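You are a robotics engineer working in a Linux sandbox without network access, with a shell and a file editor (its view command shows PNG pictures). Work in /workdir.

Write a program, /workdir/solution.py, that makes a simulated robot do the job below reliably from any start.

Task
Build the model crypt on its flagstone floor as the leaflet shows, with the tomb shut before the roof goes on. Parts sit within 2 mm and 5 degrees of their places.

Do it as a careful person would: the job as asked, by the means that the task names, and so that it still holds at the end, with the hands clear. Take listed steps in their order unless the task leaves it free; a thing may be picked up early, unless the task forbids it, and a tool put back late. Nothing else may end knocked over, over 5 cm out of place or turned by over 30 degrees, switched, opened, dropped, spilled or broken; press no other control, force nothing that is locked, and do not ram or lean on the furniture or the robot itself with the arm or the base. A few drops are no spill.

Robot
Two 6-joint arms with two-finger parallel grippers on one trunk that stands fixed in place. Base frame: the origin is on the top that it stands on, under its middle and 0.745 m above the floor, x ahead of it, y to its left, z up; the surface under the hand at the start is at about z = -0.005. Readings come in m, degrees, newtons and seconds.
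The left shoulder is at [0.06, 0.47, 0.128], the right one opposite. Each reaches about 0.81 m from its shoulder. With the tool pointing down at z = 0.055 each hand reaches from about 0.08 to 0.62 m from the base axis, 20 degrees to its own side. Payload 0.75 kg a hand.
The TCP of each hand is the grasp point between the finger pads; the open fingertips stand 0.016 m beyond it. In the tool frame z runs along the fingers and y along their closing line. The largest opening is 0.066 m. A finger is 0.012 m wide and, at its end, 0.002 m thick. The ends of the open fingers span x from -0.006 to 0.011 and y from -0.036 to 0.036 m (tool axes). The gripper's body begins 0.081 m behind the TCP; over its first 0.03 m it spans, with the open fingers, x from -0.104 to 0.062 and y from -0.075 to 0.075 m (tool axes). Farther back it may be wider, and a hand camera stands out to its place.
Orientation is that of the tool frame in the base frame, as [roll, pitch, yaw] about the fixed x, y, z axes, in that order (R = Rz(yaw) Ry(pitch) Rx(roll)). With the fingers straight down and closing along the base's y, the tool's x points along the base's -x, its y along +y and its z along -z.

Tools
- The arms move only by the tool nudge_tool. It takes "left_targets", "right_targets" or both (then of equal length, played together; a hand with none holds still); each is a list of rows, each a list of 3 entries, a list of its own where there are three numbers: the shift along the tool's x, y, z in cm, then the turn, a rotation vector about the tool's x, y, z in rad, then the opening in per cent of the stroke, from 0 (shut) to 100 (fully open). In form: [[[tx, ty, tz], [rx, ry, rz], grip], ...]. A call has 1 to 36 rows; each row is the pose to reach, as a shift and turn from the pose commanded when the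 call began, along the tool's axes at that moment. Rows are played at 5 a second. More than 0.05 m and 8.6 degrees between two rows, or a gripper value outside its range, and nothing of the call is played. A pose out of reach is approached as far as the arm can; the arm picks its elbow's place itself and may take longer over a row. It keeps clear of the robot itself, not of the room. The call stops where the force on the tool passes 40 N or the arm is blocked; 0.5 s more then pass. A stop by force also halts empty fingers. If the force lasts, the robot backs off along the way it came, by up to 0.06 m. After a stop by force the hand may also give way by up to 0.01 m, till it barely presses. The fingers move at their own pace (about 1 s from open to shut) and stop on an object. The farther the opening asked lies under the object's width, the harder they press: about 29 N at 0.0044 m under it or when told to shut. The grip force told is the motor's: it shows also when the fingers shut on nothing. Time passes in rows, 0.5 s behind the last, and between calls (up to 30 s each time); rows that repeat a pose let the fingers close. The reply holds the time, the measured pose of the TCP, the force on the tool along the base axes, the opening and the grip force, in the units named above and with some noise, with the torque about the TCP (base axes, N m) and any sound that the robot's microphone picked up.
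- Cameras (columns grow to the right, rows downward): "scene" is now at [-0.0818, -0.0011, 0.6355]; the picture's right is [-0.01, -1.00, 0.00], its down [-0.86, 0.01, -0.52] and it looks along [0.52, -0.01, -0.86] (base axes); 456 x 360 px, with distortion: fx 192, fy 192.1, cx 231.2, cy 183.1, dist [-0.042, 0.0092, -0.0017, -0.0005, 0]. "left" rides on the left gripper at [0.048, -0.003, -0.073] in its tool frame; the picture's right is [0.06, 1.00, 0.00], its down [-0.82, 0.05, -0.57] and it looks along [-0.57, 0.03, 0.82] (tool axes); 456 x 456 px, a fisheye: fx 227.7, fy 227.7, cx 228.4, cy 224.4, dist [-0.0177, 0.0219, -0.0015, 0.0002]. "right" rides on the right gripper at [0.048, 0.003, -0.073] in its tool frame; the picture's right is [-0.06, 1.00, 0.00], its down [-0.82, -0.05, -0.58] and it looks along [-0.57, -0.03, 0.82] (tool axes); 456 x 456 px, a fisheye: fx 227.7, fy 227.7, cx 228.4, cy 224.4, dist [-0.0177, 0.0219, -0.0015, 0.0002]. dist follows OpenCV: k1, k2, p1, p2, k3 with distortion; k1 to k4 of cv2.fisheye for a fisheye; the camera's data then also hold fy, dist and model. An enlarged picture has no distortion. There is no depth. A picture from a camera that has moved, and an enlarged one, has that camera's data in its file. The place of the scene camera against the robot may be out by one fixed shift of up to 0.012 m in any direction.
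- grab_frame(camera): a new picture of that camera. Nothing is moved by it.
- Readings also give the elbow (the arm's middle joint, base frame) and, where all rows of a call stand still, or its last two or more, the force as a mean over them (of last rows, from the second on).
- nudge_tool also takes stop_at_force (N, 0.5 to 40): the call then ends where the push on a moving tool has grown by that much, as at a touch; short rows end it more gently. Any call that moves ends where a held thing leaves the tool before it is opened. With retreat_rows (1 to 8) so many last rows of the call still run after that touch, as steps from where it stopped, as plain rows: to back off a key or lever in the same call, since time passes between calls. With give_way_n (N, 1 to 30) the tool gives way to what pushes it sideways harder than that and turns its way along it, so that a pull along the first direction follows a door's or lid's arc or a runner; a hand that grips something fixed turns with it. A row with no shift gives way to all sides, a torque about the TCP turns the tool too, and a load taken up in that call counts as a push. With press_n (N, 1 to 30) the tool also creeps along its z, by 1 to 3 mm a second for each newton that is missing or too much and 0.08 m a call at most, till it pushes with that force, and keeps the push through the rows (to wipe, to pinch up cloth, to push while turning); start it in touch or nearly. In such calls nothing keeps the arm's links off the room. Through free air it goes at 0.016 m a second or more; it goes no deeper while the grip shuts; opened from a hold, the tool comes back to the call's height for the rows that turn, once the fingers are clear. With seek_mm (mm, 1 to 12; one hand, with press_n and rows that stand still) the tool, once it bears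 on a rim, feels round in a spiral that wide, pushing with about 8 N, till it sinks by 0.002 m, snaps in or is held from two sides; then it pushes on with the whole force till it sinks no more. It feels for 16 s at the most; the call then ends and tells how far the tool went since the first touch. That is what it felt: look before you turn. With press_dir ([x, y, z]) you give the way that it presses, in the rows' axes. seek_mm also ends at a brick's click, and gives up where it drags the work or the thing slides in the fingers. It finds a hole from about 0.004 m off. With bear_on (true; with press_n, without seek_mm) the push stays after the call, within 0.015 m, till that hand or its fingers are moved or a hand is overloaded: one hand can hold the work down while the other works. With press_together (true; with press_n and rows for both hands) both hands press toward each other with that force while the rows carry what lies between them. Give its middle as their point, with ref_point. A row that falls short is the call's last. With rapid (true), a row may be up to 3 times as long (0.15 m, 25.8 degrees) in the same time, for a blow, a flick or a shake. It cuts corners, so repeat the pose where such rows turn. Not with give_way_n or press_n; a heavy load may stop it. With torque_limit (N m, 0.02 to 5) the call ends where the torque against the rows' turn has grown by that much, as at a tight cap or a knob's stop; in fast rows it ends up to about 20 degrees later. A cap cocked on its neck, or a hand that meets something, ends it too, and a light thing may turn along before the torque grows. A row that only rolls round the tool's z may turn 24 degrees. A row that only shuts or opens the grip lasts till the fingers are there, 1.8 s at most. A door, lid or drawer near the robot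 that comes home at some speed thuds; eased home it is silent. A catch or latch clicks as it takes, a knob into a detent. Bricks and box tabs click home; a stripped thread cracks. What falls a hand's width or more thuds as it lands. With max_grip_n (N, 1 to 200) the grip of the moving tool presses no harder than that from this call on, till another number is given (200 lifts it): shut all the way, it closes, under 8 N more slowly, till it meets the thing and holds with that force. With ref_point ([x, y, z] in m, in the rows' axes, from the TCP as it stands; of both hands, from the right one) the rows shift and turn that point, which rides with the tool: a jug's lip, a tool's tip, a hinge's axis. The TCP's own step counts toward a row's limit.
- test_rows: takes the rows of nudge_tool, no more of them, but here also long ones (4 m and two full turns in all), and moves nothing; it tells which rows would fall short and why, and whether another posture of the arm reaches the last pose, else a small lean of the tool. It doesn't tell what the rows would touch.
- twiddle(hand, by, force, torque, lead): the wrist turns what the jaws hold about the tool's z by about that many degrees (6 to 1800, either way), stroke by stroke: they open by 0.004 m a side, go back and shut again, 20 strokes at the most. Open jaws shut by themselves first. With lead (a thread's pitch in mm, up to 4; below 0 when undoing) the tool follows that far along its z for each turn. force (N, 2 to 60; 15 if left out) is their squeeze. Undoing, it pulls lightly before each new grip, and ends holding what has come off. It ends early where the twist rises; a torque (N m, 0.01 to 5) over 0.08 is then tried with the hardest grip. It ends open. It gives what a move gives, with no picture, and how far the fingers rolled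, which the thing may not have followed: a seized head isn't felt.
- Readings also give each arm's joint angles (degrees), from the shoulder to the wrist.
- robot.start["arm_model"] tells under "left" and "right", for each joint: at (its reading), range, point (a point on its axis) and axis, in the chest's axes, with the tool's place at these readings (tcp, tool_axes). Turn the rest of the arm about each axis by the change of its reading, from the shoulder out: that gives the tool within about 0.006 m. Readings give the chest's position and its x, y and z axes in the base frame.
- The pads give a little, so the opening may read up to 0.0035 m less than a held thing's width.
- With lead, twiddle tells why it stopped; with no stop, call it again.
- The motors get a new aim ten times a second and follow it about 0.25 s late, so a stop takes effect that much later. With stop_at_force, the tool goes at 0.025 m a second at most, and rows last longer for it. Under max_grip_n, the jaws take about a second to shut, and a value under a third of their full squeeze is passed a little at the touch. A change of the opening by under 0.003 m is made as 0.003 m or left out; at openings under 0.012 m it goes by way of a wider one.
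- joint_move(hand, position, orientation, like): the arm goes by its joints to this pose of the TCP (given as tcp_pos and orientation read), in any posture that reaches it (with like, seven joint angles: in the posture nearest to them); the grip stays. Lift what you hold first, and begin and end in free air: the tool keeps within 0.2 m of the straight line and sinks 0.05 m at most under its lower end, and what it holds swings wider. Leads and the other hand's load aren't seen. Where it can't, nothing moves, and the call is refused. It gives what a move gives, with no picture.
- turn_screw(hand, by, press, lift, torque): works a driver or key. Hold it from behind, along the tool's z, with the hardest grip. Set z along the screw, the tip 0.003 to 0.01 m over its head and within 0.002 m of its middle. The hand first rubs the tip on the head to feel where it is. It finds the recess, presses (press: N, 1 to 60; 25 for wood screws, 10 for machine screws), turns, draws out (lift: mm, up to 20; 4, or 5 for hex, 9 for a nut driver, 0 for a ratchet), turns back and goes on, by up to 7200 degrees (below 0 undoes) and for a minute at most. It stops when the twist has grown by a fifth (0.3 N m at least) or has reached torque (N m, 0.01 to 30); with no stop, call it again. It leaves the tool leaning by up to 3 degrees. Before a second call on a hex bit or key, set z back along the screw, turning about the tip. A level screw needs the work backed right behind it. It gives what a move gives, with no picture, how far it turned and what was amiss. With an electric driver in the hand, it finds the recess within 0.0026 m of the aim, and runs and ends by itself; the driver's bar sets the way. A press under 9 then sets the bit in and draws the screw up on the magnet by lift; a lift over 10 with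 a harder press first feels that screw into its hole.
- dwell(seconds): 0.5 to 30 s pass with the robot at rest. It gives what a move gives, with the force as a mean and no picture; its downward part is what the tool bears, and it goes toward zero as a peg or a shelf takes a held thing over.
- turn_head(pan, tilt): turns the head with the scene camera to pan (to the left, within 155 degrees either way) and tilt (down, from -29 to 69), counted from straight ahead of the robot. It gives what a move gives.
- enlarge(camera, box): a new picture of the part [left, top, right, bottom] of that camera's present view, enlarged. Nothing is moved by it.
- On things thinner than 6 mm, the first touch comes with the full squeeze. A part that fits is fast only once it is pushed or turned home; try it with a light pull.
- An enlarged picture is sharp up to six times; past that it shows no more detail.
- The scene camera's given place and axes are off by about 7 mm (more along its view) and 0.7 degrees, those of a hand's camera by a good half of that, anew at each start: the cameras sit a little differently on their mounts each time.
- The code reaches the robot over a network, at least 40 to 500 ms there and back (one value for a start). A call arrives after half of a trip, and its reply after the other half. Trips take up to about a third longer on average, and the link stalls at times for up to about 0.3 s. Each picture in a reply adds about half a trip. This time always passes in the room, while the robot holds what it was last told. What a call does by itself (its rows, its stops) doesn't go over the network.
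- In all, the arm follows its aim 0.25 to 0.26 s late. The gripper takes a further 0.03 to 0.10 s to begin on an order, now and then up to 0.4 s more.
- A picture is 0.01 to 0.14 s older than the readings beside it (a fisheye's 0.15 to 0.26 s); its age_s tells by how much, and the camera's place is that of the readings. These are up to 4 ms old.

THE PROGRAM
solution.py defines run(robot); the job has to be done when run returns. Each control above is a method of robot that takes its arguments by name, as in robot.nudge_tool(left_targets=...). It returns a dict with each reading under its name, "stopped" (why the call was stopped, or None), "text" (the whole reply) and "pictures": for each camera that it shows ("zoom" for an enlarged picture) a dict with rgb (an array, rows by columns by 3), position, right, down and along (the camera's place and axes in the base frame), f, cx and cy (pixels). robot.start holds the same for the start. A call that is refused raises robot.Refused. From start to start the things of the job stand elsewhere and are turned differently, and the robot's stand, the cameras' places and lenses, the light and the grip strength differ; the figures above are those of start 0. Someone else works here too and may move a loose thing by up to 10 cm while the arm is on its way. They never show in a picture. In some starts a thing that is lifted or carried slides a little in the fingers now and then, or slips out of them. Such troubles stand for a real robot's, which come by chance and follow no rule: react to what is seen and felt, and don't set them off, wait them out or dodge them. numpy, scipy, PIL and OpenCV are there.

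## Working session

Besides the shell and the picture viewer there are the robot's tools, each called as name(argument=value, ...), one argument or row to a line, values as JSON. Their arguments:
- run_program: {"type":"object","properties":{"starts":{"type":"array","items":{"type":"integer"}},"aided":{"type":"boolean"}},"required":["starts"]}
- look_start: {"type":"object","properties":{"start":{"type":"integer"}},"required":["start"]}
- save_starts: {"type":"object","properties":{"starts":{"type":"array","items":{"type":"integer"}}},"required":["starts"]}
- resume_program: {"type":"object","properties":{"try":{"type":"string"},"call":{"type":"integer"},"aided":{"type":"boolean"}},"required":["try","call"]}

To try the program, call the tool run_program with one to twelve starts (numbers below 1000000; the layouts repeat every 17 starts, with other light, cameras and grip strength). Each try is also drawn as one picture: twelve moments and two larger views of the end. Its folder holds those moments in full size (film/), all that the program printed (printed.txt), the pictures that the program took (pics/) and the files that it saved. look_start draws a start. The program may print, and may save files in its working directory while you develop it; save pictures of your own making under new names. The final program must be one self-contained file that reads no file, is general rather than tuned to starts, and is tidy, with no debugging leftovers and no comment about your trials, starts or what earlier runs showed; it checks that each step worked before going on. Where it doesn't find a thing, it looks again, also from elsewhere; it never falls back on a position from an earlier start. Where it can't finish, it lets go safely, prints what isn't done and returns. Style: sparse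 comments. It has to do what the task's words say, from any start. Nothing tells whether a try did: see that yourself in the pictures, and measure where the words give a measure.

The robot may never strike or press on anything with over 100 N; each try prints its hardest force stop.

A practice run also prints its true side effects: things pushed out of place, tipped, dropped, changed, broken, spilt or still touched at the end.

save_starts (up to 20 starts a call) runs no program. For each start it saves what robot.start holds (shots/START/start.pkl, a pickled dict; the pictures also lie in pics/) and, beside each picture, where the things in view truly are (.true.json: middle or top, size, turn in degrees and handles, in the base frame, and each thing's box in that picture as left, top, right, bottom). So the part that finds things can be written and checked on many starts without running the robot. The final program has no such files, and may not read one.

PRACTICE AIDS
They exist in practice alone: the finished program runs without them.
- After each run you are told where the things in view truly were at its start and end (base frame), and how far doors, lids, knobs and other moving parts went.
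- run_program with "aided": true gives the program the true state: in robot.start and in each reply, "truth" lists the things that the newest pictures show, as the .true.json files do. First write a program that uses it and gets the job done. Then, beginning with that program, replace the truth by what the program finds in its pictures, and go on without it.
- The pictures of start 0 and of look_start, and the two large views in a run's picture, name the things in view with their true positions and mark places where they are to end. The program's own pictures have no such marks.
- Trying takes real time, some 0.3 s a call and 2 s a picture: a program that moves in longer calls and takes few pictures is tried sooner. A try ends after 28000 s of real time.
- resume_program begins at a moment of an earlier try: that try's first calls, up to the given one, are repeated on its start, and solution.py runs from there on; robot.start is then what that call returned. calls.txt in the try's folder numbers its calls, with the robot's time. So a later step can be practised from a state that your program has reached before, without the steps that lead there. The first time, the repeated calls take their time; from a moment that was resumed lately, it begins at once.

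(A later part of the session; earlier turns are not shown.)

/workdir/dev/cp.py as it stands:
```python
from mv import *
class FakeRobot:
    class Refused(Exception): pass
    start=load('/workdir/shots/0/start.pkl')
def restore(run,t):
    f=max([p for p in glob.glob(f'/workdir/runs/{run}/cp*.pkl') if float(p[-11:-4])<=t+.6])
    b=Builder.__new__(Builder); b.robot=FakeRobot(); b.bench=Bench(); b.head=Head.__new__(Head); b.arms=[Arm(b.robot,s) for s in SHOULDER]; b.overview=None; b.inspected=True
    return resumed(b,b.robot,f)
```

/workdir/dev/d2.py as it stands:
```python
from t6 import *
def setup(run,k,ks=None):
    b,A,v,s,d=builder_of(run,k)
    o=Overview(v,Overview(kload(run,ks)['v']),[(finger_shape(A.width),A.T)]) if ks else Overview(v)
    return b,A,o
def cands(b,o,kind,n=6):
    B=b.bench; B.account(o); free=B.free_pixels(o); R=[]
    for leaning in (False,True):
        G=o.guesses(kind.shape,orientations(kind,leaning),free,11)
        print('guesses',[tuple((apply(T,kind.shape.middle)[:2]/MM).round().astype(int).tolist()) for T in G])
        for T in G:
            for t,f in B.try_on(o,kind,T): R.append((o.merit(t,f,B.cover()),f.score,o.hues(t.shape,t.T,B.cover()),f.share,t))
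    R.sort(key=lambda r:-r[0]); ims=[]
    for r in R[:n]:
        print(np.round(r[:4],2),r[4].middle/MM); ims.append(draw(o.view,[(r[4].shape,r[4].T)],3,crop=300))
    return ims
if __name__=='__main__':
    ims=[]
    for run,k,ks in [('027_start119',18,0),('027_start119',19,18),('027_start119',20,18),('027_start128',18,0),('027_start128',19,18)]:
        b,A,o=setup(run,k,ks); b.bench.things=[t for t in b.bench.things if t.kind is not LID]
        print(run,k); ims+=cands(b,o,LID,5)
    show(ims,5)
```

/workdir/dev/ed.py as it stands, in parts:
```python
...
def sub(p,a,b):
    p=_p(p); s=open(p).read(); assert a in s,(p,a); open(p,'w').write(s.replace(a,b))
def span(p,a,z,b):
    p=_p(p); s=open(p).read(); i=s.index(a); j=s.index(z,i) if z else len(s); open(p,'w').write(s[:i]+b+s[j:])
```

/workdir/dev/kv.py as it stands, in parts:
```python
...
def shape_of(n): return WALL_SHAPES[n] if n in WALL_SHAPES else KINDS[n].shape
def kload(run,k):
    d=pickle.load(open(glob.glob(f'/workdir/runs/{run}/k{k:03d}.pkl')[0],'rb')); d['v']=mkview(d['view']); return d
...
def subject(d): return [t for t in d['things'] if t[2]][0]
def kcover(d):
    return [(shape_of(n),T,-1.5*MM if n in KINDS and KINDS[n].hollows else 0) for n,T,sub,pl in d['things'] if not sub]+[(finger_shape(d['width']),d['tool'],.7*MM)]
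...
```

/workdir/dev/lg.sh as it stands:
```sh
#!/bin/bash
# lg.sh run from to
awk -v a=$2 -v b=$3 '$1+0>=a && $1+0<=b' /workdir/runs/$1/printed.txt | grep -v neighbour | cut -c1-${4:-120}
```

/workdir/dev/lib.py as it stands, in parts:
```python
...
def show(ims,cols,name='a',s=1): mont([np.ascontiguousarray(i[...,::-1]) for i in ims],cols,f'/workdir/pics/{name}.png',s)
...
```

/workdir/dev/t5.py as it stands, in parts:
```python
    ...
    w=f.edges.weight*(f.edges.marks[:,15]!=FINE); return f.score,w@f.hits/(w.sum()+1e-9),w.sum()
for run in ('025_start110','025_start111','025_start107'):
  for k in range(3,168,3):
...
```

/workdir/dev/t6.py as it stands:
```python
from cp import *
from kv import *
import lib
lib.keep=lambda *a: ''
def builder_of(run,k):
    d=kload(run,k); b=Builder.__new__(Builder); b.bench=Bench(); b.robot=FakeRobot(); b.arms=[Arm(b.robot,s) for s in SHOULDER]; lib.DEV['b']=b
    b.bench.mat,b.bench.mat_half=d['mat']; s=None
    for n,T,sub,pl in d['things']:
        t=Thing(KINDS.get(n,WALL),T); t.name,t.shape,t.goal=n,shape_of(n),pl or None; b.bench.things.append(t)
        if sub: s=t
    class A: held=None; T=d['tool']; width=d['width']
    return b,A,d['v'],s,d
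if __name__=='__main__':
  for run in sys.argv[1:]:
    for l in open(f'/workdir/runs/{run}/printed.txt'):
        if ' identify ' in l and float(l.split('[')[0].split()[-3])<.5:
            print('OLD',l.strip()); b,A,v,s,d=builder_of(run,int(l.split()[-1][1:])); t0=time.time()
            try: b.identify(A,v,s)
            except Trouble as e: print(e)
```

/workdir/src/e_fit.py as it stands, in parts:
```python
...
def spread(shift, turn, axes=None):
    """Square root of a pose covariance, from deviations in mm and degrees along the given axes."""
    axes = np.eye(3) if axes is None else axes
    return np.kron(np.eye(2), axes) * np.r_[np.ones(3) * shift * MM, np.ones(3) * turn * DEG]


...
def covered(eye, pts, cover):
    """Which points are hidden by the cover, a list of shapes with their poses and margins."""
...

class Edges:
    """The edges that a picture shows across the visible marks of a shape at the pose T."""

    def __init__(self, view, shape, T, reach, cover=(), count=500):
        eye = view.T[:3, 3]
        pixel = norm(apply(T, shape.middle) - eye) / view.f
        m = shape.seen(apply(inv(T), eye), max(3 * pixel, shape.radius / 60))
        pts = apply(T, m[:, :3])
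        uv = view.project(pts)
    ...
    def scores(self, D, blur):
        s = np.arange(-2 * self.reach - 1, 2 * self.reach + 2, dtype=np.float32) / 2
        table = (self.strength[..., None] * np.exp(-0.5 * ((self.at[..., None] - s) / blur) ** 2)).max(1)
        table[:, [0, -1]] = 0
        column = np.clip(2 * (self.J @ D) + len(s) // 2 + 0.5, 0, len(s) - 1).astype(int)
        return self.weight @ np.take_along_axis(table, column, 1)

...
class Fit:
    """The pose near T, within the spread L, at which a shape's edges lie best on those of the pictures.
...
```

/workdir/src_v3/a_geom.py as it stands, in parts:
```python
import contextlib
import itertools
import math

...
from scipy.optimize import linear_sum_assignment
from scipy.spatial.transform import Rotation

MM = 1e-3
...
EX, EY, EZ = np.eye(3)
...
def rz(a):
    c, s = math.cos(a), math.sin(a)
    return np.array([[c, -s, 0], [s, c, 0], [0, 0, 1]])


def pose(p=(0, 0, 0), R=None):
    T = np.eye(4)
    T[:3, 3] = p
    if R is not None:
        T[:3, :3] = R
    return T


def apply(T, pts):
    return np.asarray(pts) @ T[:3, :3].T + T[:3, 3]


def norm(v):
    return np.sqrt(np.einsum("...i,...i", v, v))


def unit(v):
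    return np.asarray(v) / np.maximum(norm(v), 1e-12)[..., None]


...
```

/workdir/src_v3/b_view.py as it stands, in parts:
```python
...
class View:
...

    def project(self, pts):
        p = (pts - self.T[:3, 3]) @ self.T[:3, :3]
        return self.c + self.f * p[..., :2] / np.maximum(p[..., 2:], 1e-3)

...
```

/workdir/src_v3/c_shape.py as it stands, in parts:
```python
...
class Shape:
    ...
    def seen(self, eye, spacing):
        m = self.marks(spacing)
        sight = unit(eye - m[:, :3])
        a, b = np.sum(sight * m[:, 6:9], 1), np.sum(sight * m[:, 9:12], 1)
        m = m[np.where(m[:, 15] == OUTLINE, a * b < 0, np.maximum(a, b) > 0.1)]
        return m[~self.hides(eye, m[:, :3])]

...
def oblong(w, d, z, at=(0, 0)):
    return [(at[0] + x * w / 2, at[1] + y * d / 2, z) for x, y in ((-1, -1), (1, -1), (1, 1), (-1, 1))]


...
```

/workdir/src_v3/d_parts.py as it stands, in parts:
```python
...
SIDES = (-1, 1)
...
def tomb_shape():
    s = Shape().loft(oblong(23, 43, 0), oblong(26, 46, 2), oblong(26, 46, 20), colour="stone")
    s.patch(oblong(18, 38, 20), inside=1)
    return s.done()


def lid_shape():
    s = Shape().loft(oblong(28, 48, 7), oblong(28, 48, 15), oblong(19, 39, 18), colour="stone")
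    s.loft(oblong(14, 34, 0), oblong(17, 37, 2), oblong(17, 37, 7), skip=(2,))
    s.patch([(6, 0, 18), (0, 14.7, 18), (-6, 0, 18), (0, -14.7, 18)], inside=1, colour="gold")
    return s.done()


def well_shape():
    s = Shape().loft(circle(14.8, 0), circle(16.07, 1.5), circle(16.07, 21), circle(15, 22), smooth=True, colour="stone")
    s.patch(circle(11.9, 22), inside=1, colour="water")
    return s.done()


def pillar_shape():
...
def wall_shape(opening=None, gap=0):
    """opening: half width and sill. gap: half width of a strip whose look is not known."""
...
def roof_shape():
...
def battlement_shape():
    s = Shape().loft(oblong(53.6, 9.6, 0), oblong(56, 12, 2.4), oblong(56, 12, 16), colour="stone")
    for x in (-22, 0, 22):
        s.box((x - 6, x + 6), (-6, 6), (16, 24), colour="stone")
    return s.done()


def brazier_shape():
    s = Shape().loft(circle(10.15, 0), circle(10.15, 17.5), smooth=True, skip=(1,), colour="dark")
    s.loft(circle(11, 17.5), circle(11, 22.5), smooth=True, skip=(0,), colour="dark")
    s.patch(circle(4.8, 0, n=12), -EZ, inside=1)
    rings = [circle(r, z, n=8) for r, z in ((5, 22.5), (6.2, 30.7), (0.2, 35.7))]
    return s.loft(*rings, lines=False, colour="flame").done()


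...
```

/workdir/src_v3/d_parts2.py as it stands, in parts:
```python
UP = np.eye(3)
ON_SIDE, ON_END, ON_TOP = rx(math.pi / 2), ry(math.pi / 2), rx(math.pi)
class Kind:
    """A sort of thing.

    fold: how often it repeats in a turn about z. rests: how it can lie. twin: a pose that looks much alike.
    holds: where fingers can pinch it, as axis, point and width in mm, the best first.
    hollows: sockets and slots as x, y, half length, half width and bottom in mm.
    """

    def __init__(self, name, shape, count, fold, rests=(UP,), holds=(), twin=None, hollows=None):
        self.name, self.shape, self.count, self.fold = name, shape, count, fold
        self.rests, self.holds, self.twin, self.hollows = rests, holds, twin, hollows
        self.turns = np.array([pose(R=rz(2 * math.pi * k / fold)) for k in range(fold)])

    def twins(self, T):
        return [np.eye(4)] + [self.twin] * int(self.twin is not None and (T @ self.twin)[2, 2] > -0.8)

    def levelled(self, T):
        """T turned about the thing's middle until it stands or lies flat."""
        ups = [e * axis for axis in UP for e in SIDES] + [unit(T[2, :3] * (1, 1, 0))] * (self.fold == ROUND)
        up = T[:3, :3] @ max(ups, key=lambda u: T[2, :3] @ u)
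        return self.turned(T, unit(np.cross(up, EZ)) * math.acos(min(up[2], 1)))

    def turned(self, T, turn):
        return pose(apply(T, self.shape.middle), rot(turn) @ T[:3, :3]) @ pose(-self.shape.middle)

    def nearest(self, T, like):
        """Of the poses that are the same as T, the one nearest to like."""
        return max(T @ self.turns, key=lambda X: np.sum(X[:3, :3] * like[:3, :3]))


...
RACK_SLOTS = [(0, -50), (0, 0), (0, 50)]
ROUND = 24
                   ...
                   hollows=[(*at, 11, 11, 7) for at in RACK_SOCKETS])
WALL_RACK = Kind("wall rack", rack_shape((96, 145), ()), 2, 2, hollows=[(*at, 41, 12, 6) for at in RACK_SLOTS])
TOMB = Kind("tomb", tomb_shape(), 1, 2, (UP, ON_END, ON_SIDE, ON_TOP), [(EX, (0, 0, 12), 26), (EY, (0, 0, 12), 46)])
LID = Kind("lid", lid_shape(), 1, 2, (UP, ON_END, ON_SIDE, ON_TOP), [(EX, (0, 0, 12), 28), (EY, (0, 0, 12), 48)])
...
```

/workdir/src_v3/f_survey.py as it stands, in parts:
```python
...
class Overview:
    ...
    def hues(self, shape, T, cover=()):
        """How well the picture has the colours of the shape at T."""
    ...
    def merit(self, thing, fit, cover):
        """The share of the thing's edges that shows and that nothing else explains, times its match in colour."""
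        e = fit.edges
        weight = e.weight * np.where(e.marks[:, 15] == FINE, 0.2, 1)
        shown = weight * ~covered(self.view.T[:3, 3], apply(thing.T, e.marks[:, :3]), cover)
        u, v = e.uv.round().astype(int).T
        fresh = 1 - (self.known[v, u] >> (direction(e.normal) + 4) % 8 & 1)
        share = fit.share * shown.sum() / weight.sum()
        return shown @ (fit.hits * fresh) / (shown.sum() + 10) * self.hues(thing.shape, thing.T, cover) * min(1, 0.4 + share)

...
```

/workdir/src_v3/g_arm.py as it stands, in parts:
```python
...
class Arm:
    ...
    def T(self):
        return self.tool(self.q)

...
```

View /workdir/pics/a.png

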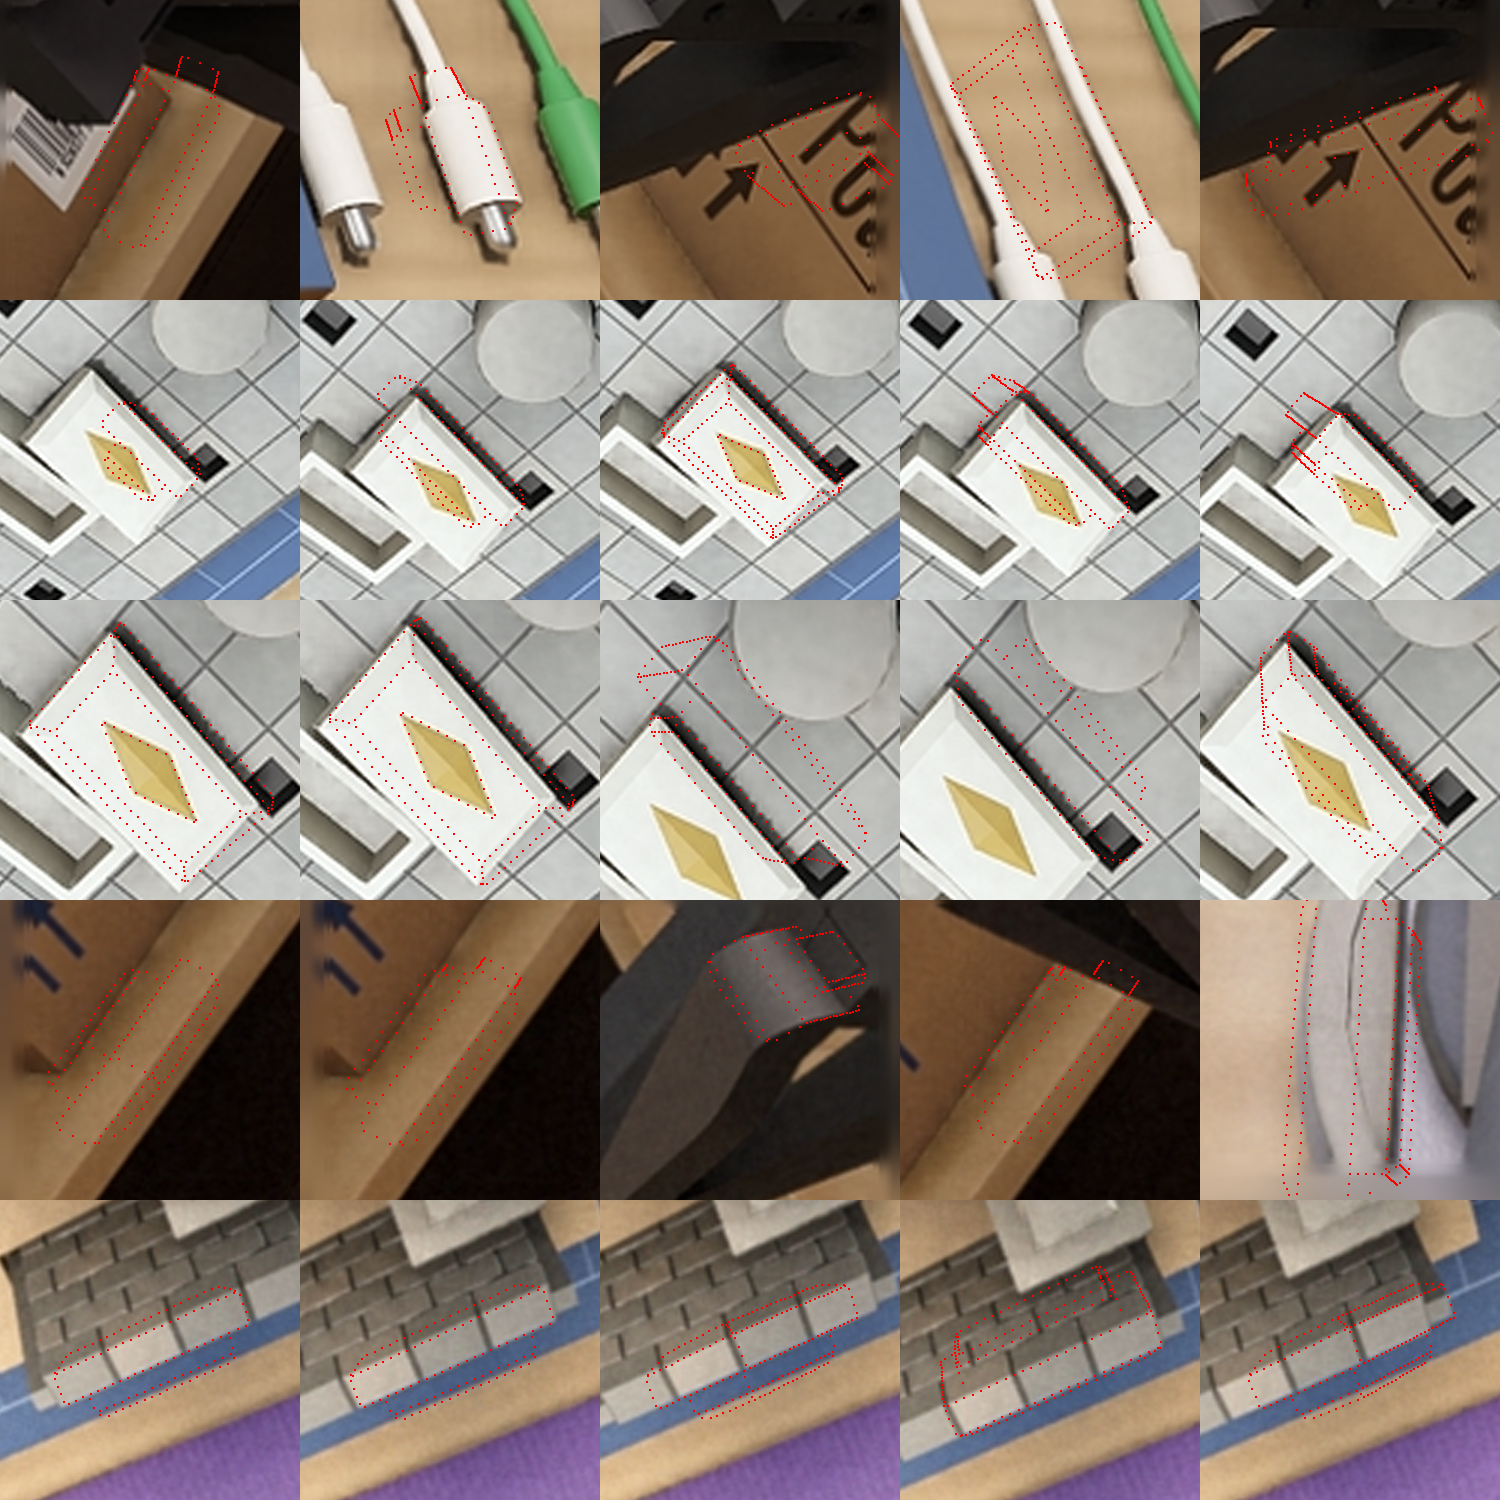

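```bash
cd /workdir/dev; cat ed.py; cat > pu.py <<'E'
from t6 import *
from scipy.spatial import cKDTree
from multiprocessing import Pool
cv2.setNumThreads(1)
def contours(self):
    if not hasattr(self,'_c'):
        power = np.hypot(*[norm(cv2.Scharr(self.soft, -1, i, 1 - i, scale=1 / 32)) for i in (0, 1)])
        faint = self.grain + self.soft.mean(2) / 80
        v,u=np.nonzero((cv2.Canny(self.soft.astype(np.uint8), 20, 30) > 0)&(power>1.5*faint))
        self._c=np.c_[u,v], 1/(1+(4*faint[v,u]/power[v,u])**2)
    return self._c
def purity(view,shape,T,cover,dbg=False):
    eye=view.T[:3,3]; pixel=norm(apply(T,shape.middle)-eye)/view.f
    marks=apply(T,shape.seen(apply(inv(T),eye),2*pixel)[:,:3])
    uv,w=contours(view); m=view.project(marks)
    near=np.all((uv>m.min(0)-3)&(uv<m.max(0)+3),1); uv,w=uv[near],w[near]
    gap,k=cKDTree(m).query(uv)
    rays=unit(view.rays(uv))
    own=gap<1.5+0.6*MM/pixel
    inside=covered(eye,eye+2*rays,[(shape,T,0)])
    w=w*~covered(eye,eye+rays*norm(marks[k]-eye)[:,None],cover)
    if dbg: return uv,w,own,inside
    return w@own/(w@(own|inside)+5)
def one(a):
    run,k=a; d=kload(run,k)
    if d['tag']!='identify': return
    n=subject(d)[0]; sh=shape_of(n); cover=kcover(d)
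    f=Fit(sh,d['T'],spread(.1,.1),[(d['v'],cover)],False,True)
    return n,run,k,f.score,purity(d['v'],sh,d['T'],cover)
if __name__=='__main__':
    jobs=[]
    for p in sorted(glob.glob('/workdir/runs/02[357]*/printed.txt')):
        jobs+=[(p.split('/')[-2],int(l.split()[-1][1:])) for l in open(p) if ' identify ' in l]
    R=[r for r in Pool(2).map(one,jobs) if r]
    for n in sorted({r[0] for r in R}):
        X=sorted([r for r in R if r[0]==n],key=lambda r:r[4]); a=np.array([r[3:] for r in X])
        print(n,len(X),'score',np.percentile(a[:,0],[0,10,50,90]),'pur',np.percentile(a[:,1],[0,10,50,90]),[(r[1][-3:],r[2],round(r[3],2),round(r[4],2)) for r in X[:(16 if n=='lid' else 3)]])
E
timeout 500 python3 pu.py | sed 's/np.float64//g;s/np.float32//g'
```

```text
import glob
def _p(p): return glob.glob('/workdir/src/'+p+'*.py')[0] if '/' not in p and '.' not in p else p
def sub(p,a,b):
    p=_p(p); s=open(p).read(); assert a in s,(p,a); open(p,'w').write(s.replace(a,b))
def span(p,a,z,b):
    p=_p(p); s=open(p).read(); i=s.index(a); j=s.index(z,i) if z else len(s); open(p,'w').write(s[:i]+b+s[j:])
barred wall 15 score [0.55 0.6  0.63 0.66] pur [0.59 0.95 0.97 0.98] [('130', 138, (0.63), (0.59)), ('111', 112, (0.55), (0.95)), ('118', 121, (0.63), (0.96))]
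battlement 26 score [0.52 0.53 0.63 0.68] pur [0.64 0.72 0.89 0.92] [('117', 153, (0.52), (0.64)), ('118', 146, (0.53), (0.7)), ('108', 153, (0.52), (0.72))]
brazier 36 score [0.28 0.53 0.61 0.68] pur [0.36 0.43 0.58 0.8 ] [('130', 188, (0.49), (0.36)), ('113', 161, (0.5), (0.36)), ('117', 159, (0.71), (0.39))]
door wall 14 score [0.53 0.55 0.59 0.63] pur [0.76 0.86 0.97 0.99] [('123', 124, (0.53), (0.76)), ('107', 118, (0.59), (0.85)), ('123', 127, (0.56), (0.88))]
lid 24 score [0.38 0.4  0.6  0.64] pur [0.57 0.72 0.98 1.  ] [('123', 144, (0.38), (0.57)), ('128', 21, (0.44), (0.6)), ('128', 27, (0.38), (0.7)), ('128', 22, (0.44), (0.76)), ('128', 25, (0.41), (0.77)), ('128', 28, (0.39), (0.77)), ('128', 26, (0.42), (0.85)), ('109', 18, (0.62), (0.94)), ('118', 14, (0.63), (0.95)), ('130', 22, (0.63), (0.96)), ('128', 29, (0.55), (0.97)), ('107', 18, (0.6), (0.97)), ('107', 14, (0.6), (0.98)), ('110', 18, (0.64), (0.98)), ('113', 14, (0.61), (0.99)), ('119', 17, (0.65), (0.99))]
pillar 89 score [0.25 0.47 0.53 0.65] pur [0.65 0.89 0.94 0.96] [('110', 68, (0.25), (0.65)), ('118', 26, (0.54), (0.83)), ('114', 33, (0.52), (0.85))]
plain wall 27 score [0.57 0.6  0.63 0.67] pur [0.82 0.83 0.96 0.99] [('123', 100, (0.57), (0.82)), ('107', 98, (0.64), (0.82)), ('110', 123, (0.57), (0.82))]
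roof 13 score [0.55 0.57 0.65 0.68] pur [0.86 0.87 0.9  0.92] [('113', 137, (0.66), (0.86)), ('130', 153, (0.63), (0.87)), ('107', 141, (0.64), (0.89))]
tomb 16 score [0.73 0.75 0.8  0.85] pur [0.72 0.74 0.79 0.86] [('119', 2, (0.85), (0.72)), ('108', 2, (0.85), (0.74)), ('111', 2, (0.83), (0.75))]
well 17 score [0.53 0.63 0.71 0.78] pur [0.86 0.88 0.93 0.99] [('117', 8, (0.75), (0.86)), ('107', 8, (0.7), (0.88)), ('118', 8, (0.64), (0.88))]
window wall 31 score [0.5  0.55 0.62 0.67] pur [0.83 0.86 0.97 0.99] [('118', 75, (0.52), (0.83)), ('113', 92, (0.6), (0.84)), ('107', 76, (0.53), (0.85))]
```

```bash
cd /workdir; cat src/*.py | cmp - solution.py && echo "solution = src"; ls runs | tail -3; dev/lg.sh 027_start119 130 192 130 | grep -v -E "crypt|side"
```

```text
solution = src
028_start123
029_start123
030_start123
132   seated tomb 0.82 0.82 1.00 [0.5 0.0 0.1] 0.44
132 LEG left well to [40.0 0.0 -4.0] 0.15 [19.5 20.2]
138 identify well 0.71 0.71 1.00 [-0.5 -0.6 0.2 0.3 -0.4 -5.4] k8
141   down 0 0.71 [0.2 -0.1 0.2 -0.2 0.1 -0.2] [-0.3 -1.4 0.2 -0.3 0.3 0.0]
143   grip 30.60 [1.4 0.3 0.4 -0.2 0.2 0.1]
145 MISHAP well [115.6 267.2 75.2]
156 recheck floor 0.69 [0.3 0.2 -0.6 -0.2 0.0 0.0]
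156 survey k9 {} []
164   seated tomb 0.78 0.78 0.81 [0.2 0.2 0.2] 0.17
164 INSPECT [] k10
164 LEG left well to [40.0 0.0 -4.0] 1.75 [29.6 59.9]
169 identify well 0.53 0.53 1.00 [-0.4 -0.6 0.6 0.3 0.5 0.3] k11
172   down 0 0.51 [0.1 -0.2 0.1 0.2 0.3 0.1] [0.3 -0.5 0.7 0.1 -0.4 0.1]
174   grip 30.30 [-0.0 0.2 0.7 0.1 0.7 0.1]
181   hold 0.55 [54.8 53.7 54.5] 0.86 [0.6 -0.2 -1.0 -0.1 -0.0 -0.5] k12 k13
184   hover 2 [0.3 0.0 -2.0] [-0.1 -0.5 2.1 -0.1 0.1 -0.0]
184   hold 0.46 [46.1 46.1 46.0] 0.71 [0.2 -0.0 -0.3 -0.1 0.2 0.0] k14 k15
184   seat 0.23 0.09 [-0.5 0.5 0.1 0.4 -0.3 -0.0]
186   lower -3.50 [0.2 -0.0 -0.1 -0.2 -0.1 -0.2]
186 INSERTED well 1
190   seated well 0.50 0.50 0.80 [0.2 0.3 0.1] 0.46
190 LEG left lid to [-40.0 0.0 9.0] 1.19 [30.0 30.0]
```

```bash
cd /workdir/dev; rm -f ../pics/a.png; timeout 300 python3 - <<'E'
from pu import *
ims=[]
for run,k in [('027_start130',188),('025_start113',161),('025_start117',159),('025_start117',153),('027_start119',2),('027_start119',11),('027_start128',26),('025_start110',68)]:
    d=kload(run,k); sh=shape_of(subject(d)[0]); im=d['v'].rgb.copy()
    uv,w,own,ins=purity(d['v'],sh,d['T'],kcover(d),True)
    for (u,v),a,o,i in zip(uv,w,own,ins):
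        if a>.15 and (o or i): im[v,u]=(0,255,0) if o else (255,0,255)
    ims.append(im)
show(ims,4)
E
```

```text
(no output)
```

View /workdir/pics/a.png

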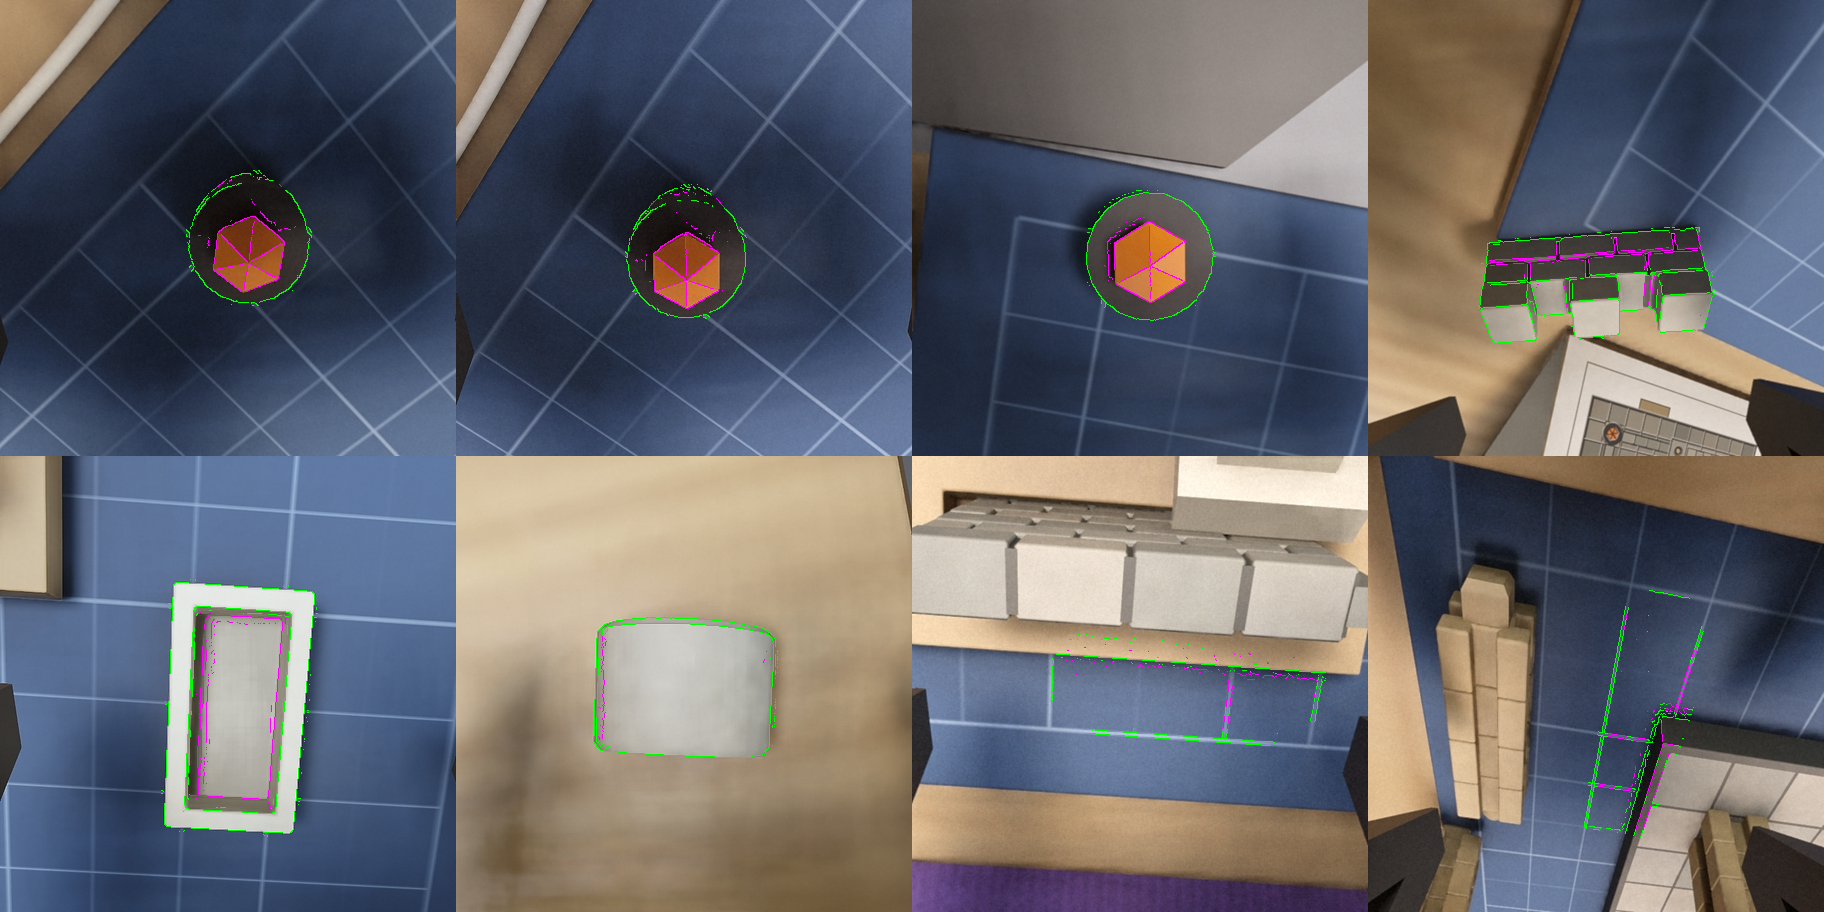

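```bash
cd /workdir/dev; python3 - <<'E'
from ed import *
sub('a_geom','import contextlib\n','import contextlib\nimport functools\n')
sub('a_geom','from scipy.spatial.transform','from scipy.spatial import cKDTree\nfrom scipy.spatial.transform')
sub('b_view','''    def project(self, pts):''','''    @functools.cached_property
    def lines(self):
        """The pixels that lie on edges, and how distinct these are."""
        power = np.hypot(*[norm(cv2.Scharr(self.soft, -1, i, 1 - i, scale=1 / 32)) for i in (0, 1)])
        power /= self.grain + self.soft.mean(2) / 80
        v, u = np.nonzero(cv2.Canny(self.soft.astype(np.uint8), 20, 30) * (power > 1.5))
        return np.c_[u, v], 1 / (1 + (4 / power[v, u]) ** 2)

    def project(self, pts):''')
P2='/workdir/src/d_parts2.py'
sub(P2,'''    hollows: sockets and slots as x, y, half length, half width and bottom in mm.
''','''    hollows: sockets and slots as x, y, half length, half width and bottom in mm.
    drawn: the share of its lines that its shape has.
''')
sub(P2,'''twin=None, hollows=None):
        self.name, self.shape, self.count, self.fold = name, shape, count, fold''','''twin=None, hollows=None, drawn=0.9):
        self.name, self.shape, self.count, self.fold, self.drawn = name, shape, count, fold, drawn''')
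sub(P2,'''        return [np.eye(4)] + [self.twin] * int(self.twin is not None and (T @ self.twin)[2, 2] > -0.8)''',
'''        likely = self.twin is not None and (T @ self.twin)[2, 2] > min(R[2, 2] for R in self.rests) - 0.8
        return [np.eye(4)] + [self.twin] * int(likely)''')
span(P2,'TOMB = Kind','PARTS =','''TOMB = Kind("tomb", tomb_shape(), 1, 2, (UP, ON_END, ON_SIDE, ON_TOP), [(EX, (0, 0, 12), 26), (EY, (0, 0, 12), 46)],
            pose((0, 0, 0.02), ON_TOP), drawn=0.75)
LID = Kind("lid", lid_shape(), 1, 2, (UP, ON_END, ON_SIDE, ON_TOP), [(EX, (0, 0, 12), 28), (EY, (0, 0, 12), 48)],
           drawn=0.95)
WELL = Kind("well", well_shape(), 1, ROUND, (UP, ON_SIDE, ON_TOP), [(EY, (0, 0, 13), 32)], pose((0, 0, 0.022), ON_TOP))
PILLAR = Kind("pillar", pillar_shape(), 6, 4, (ON_SIDE, UP), [(EY, (0, 0, z), 20) for z in (37, 27, 47)],
              pose((0, 0, 0.056), ON_TOP))
WALL = Kind("wall", wall_shape(gap=21), 6, 2, (UP, ON_SIDE, ON_END),
            [(EY, (x, 0, 45), 10) for x in (0, -16, 16)] + [(e * EZ, (0, 0, 27), 54) for e in SIDES],
            pose((0, 0, 0.054), ON_TOP), drawn=0.55)
ROOF = Kind("roof", roof_shape(), 1, 2, holds=[(EX, (0, 0, 18), 22), (EY, (0, 0, 18), 22)],
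            twin=pose(R=rz(math.pi / 2)), hollows=[(0, y, 31, 9, 6) for y in (-40, 40)])
BATTLEMENT = Kind("battlement", battlement_shape(), 2, 2, (UP, ON_SIDE, ON_TOP, ON_END),
                  [(EY, (0, 0, 13), 12), (EX, (0, 0, 13), 56)], drawn=0.65)
BRAZIER = Kind("brazier", brazier_shape(), 2, ROUND, (UP, ON_SIDE),
               [(EY, (0, 0, 14), 21.5), (EY, (0, 0, 8), 20.5), (EY, (0, 0, 4), 20.5)], drawn=0.35)
''')
sub(P2,'hollows=[(*at, 41, 12, 6) for at in RACK_SLOTS])','hollows=[(*at, 41, 12, 6) for at in RACK_SLOTS],\n                 drawn=0.3)')
sub('e_fit','''class Edges:''','''def purity(view, thing, T, cover):
    """The share of the lines within the thing's outline at T that are its own."""
    eye, shape = view.T[:3, 3], thing.shape
    pixel = norm(apply(T, shape.middle) - eye) / view.f
    marks = apply(T, shape.seen(apply(inv(T), eye), 2 * pixel)[:, :3])
    drawn, (uv, weight) = view.project(marks), view.lines
    near = np.all((uv > drawn.min(0) - 3) & (uv < drawn.max(0) + 3), 1)
    gap, nearest = cKDTree(drawn).query(uv[near])
    rays = unit(view.rays(uv[near]))
    own, inside = gap < 1.5 + 0.6 * MM / pixel, covered(eye, eye + 2 * rays, [(shape, T, 0)])
    weight = weight[near] * ~covered(eye, eye + rays * norm(marks[nearest] - eye)[:, None], cover)
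    return min((weight @ own + 5) / (weight @ (own | inside) + 5) / thing.kind.drawn, 1)


class Edges:''')
sub('f_survey','''        """The share of the thing's edges that shows and that nothing else explains, times its match in colour."""''',
'''        """The share of the thing's edges that shows and that nothing else explains, times the match of its faces."""''')
sub('f_survey','''        return shown @ (fit.hits * fresh) / (shown.sum() + 10) * self.hues(thing.shape, thing.T, cover) * min(1, 0.4 + share)''',
'''        faces = self.hues(thing.shape, thing.T, cover) * purity(self.view, thing, fit.T, cover)
        return shown @ (fit.hits * fresh) / (shown.sum() + 10) * faces * min(1, 0.4 + share)''')
sub('/workdir/src/d_parts.py','oblong(17, 37, 7), skip=(2,))','oblong(17, 37, 7), skip=(2,), colour="stone")')
E
cp det.pkl det_old.pkl; timeout 570 python3 d1.py 2>&1 | sed 's/np.float64//g' | cut -c1-150
```

```text
102 25 t 1 15 0 0 lea0 pil57 wal63 roo63 wal50 bat52 tom56 lid62 wel60 bra56 pil52 | [] [4.  2.8 1.3] dpwbwp [array([ 189., -176.,    0.])]
103 25 t 1 18 0 0 lea0 pil55 wal49 roo60 wal48 bat52 tom59 lid59 wel61 bra50 pil55 | [] [3.  2.7 0.9] dpwbwp [array([ 189., -178.,   -0.])]
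104 24 t 1 22 0 0 lea0 pil69 wal63 roo63 wal48 bat50 tom60 lid56 wel64 bra56 pil-1 | [] [19.6 18.9 25.1] dpwbwp [array([ 189., -174.,   -0.])]
105 25 t 1 18 0 0 lea0 pil70 wal66 roo63 wal45 bat47 tom60 lid62 wel63 bra57 pil55 | [] [3.1 3.9 1.3] dpwbwp [array([ 189., -180.,    0.])]
106 25 t 1 18 0 0 lea0 pil77 wal52 roo65 wal48 bat54 tom57 lid61 wel61 bra60 pil56 | [] [2.7 1.7 1.4] dpwbwp [array([ 189., -196.,   -0.])]
107 25 t 1 20 0 0 lea0 pil50 wal52 roo61 wal47 bat56 tom57 lid62 wel60 bra41 pil51 | [] [3.5 2.8 1.2] dpwbwp [array([ 189., -170.,    0.])]
108 25 t 1 18 0 0 lea0 pil71 wal55 roo63 wal46 bat55 tom60 lid60 wel60 bra51 pil51 | [] [3.2 1.8 1.3] dpwbwp [array([ 189., -174.,    0.])]
109 25 t 1 18 0 0 lea0 pil78 wal68 roo65 wal49 bat51 tom61 lid63 wel69 bra49 pil52 | [] [3.1 2.5 2.6] dpwbwp [array([ 189., -176.,    0.])]
110 25 t 1 18 0 0 lea0 pil48 wal64 roo61 wal45 bat50 tom61 lid61 wel56 bra55 pil52 | [] [3.6 2.8 1.5] dpwbwp [array([ 189., -166.,    0.])]
111 24 t 1 17 0 0 lea0 pil-1 wal60 roo62 wal43 bat56 tom57 lid58 wel60 bra53 pil56 | [] [3.2 3.9 7. ] dpwbwp [array([ 189., -178.,   -0.])]
113 25 t 1 17 0 0 lea0 pil59 wal66 roo66 wal49 bat58 tom56 lid63 wel71 bra60 pil57 | [] [3.4 2.4 2.3] dpwbwp [array([ 189., -182.,   -0.])]
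112 25 t 1 20 0 0 lea0 pil78 wal59 roo65 wal50 bat61 tom60 lid65 wel63 bra63 pil56 | [] [2.2 2.7 1.4] dpwbwp [array([ 189., -180.,    0.])]
114 25 t 1 21 0 0 lea0 pil56 wal55 roo60 wal46 bat51 tom55 lid56 wel64 bra56 pil55 | [] [1.5 1.  1. ] dpwbwp [array([ 197., -180.,    0.])]
115 21 t 1 25 0 0 lea0 pil-1 wal61 roo64 wal50 bat-1 tom55 lid63 wel64 bra-1 pil55 | [] [4.9 3.9 7. ] dpwbwp [array([ 189., -176.,   -0.])]
116 25 t 1 19 0 0 lea0 pil78 wal60 roo66 wal44 bat51 tom58 lid63 wel63 bra61 pil52 | [] [2.4 2.7 1.3] dpwbwp [array([ 189., -182.,    0.])]
117 23 t 1 24 0 0 lea0 pil79 wal63 roo65 wal48 bat-1 tom59 lid62 wel69 bra-1 pil56 | [] [4.3 1.8 1.4] dpwbwp [array([ 189., -182.,    0.])]
118 25 t 1 18 0 0 lea0 pil53 wal60 roo61 wal43 bat54 tom57 lid60 wel61 bra52 pil51 | [] [3.4 3.7 2. ] dpwbwp [array([ 189., -180.,    0.])]
20 25 t 1 22 0 0 lea0 pil71 wal62 roo58 wal47 bat41 tom60 lid58 wel65 bra53 pil49 | [] [3.  3.8 1.5] dpwbwp [array([ 189., -180.,    0.])]
21 25 t 1 19 0 0 lea0 pil76 wal58 roo64 wal48 bat54 tom58 lid60 wel62 bra56 pil57 | [] [2.8 1.8 1.4] dpwbwp [array([ 189., -190.,    0.])]
27 25 t 1 19 0 0 lea0 pil77 wal56 roo62 wal46 bat56 tom56 lid62 wel60 bra59 pil54 | [] [2.1 2.8 2.5] dpwbwp [array([ 189., -180.,    0.])]
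30 24 t 1 21 0 0 lea0 pil-1 wal54 roo62 wal48 bat49 tom57 lid58 wel62 bra44 pil56 | [] [5.  3.5 7. ] dpwbwp [array([ 189., -176.,    0.])]
31 25 t 1 18 0 0 lea0 pil79 wal53 roo66 wal43 bat51 tom58 lid64 wel64 bra60 pil53 | [] [4.9 2.7 3.5] dpwbwp [array([ 189., -178.,    0.])]
```

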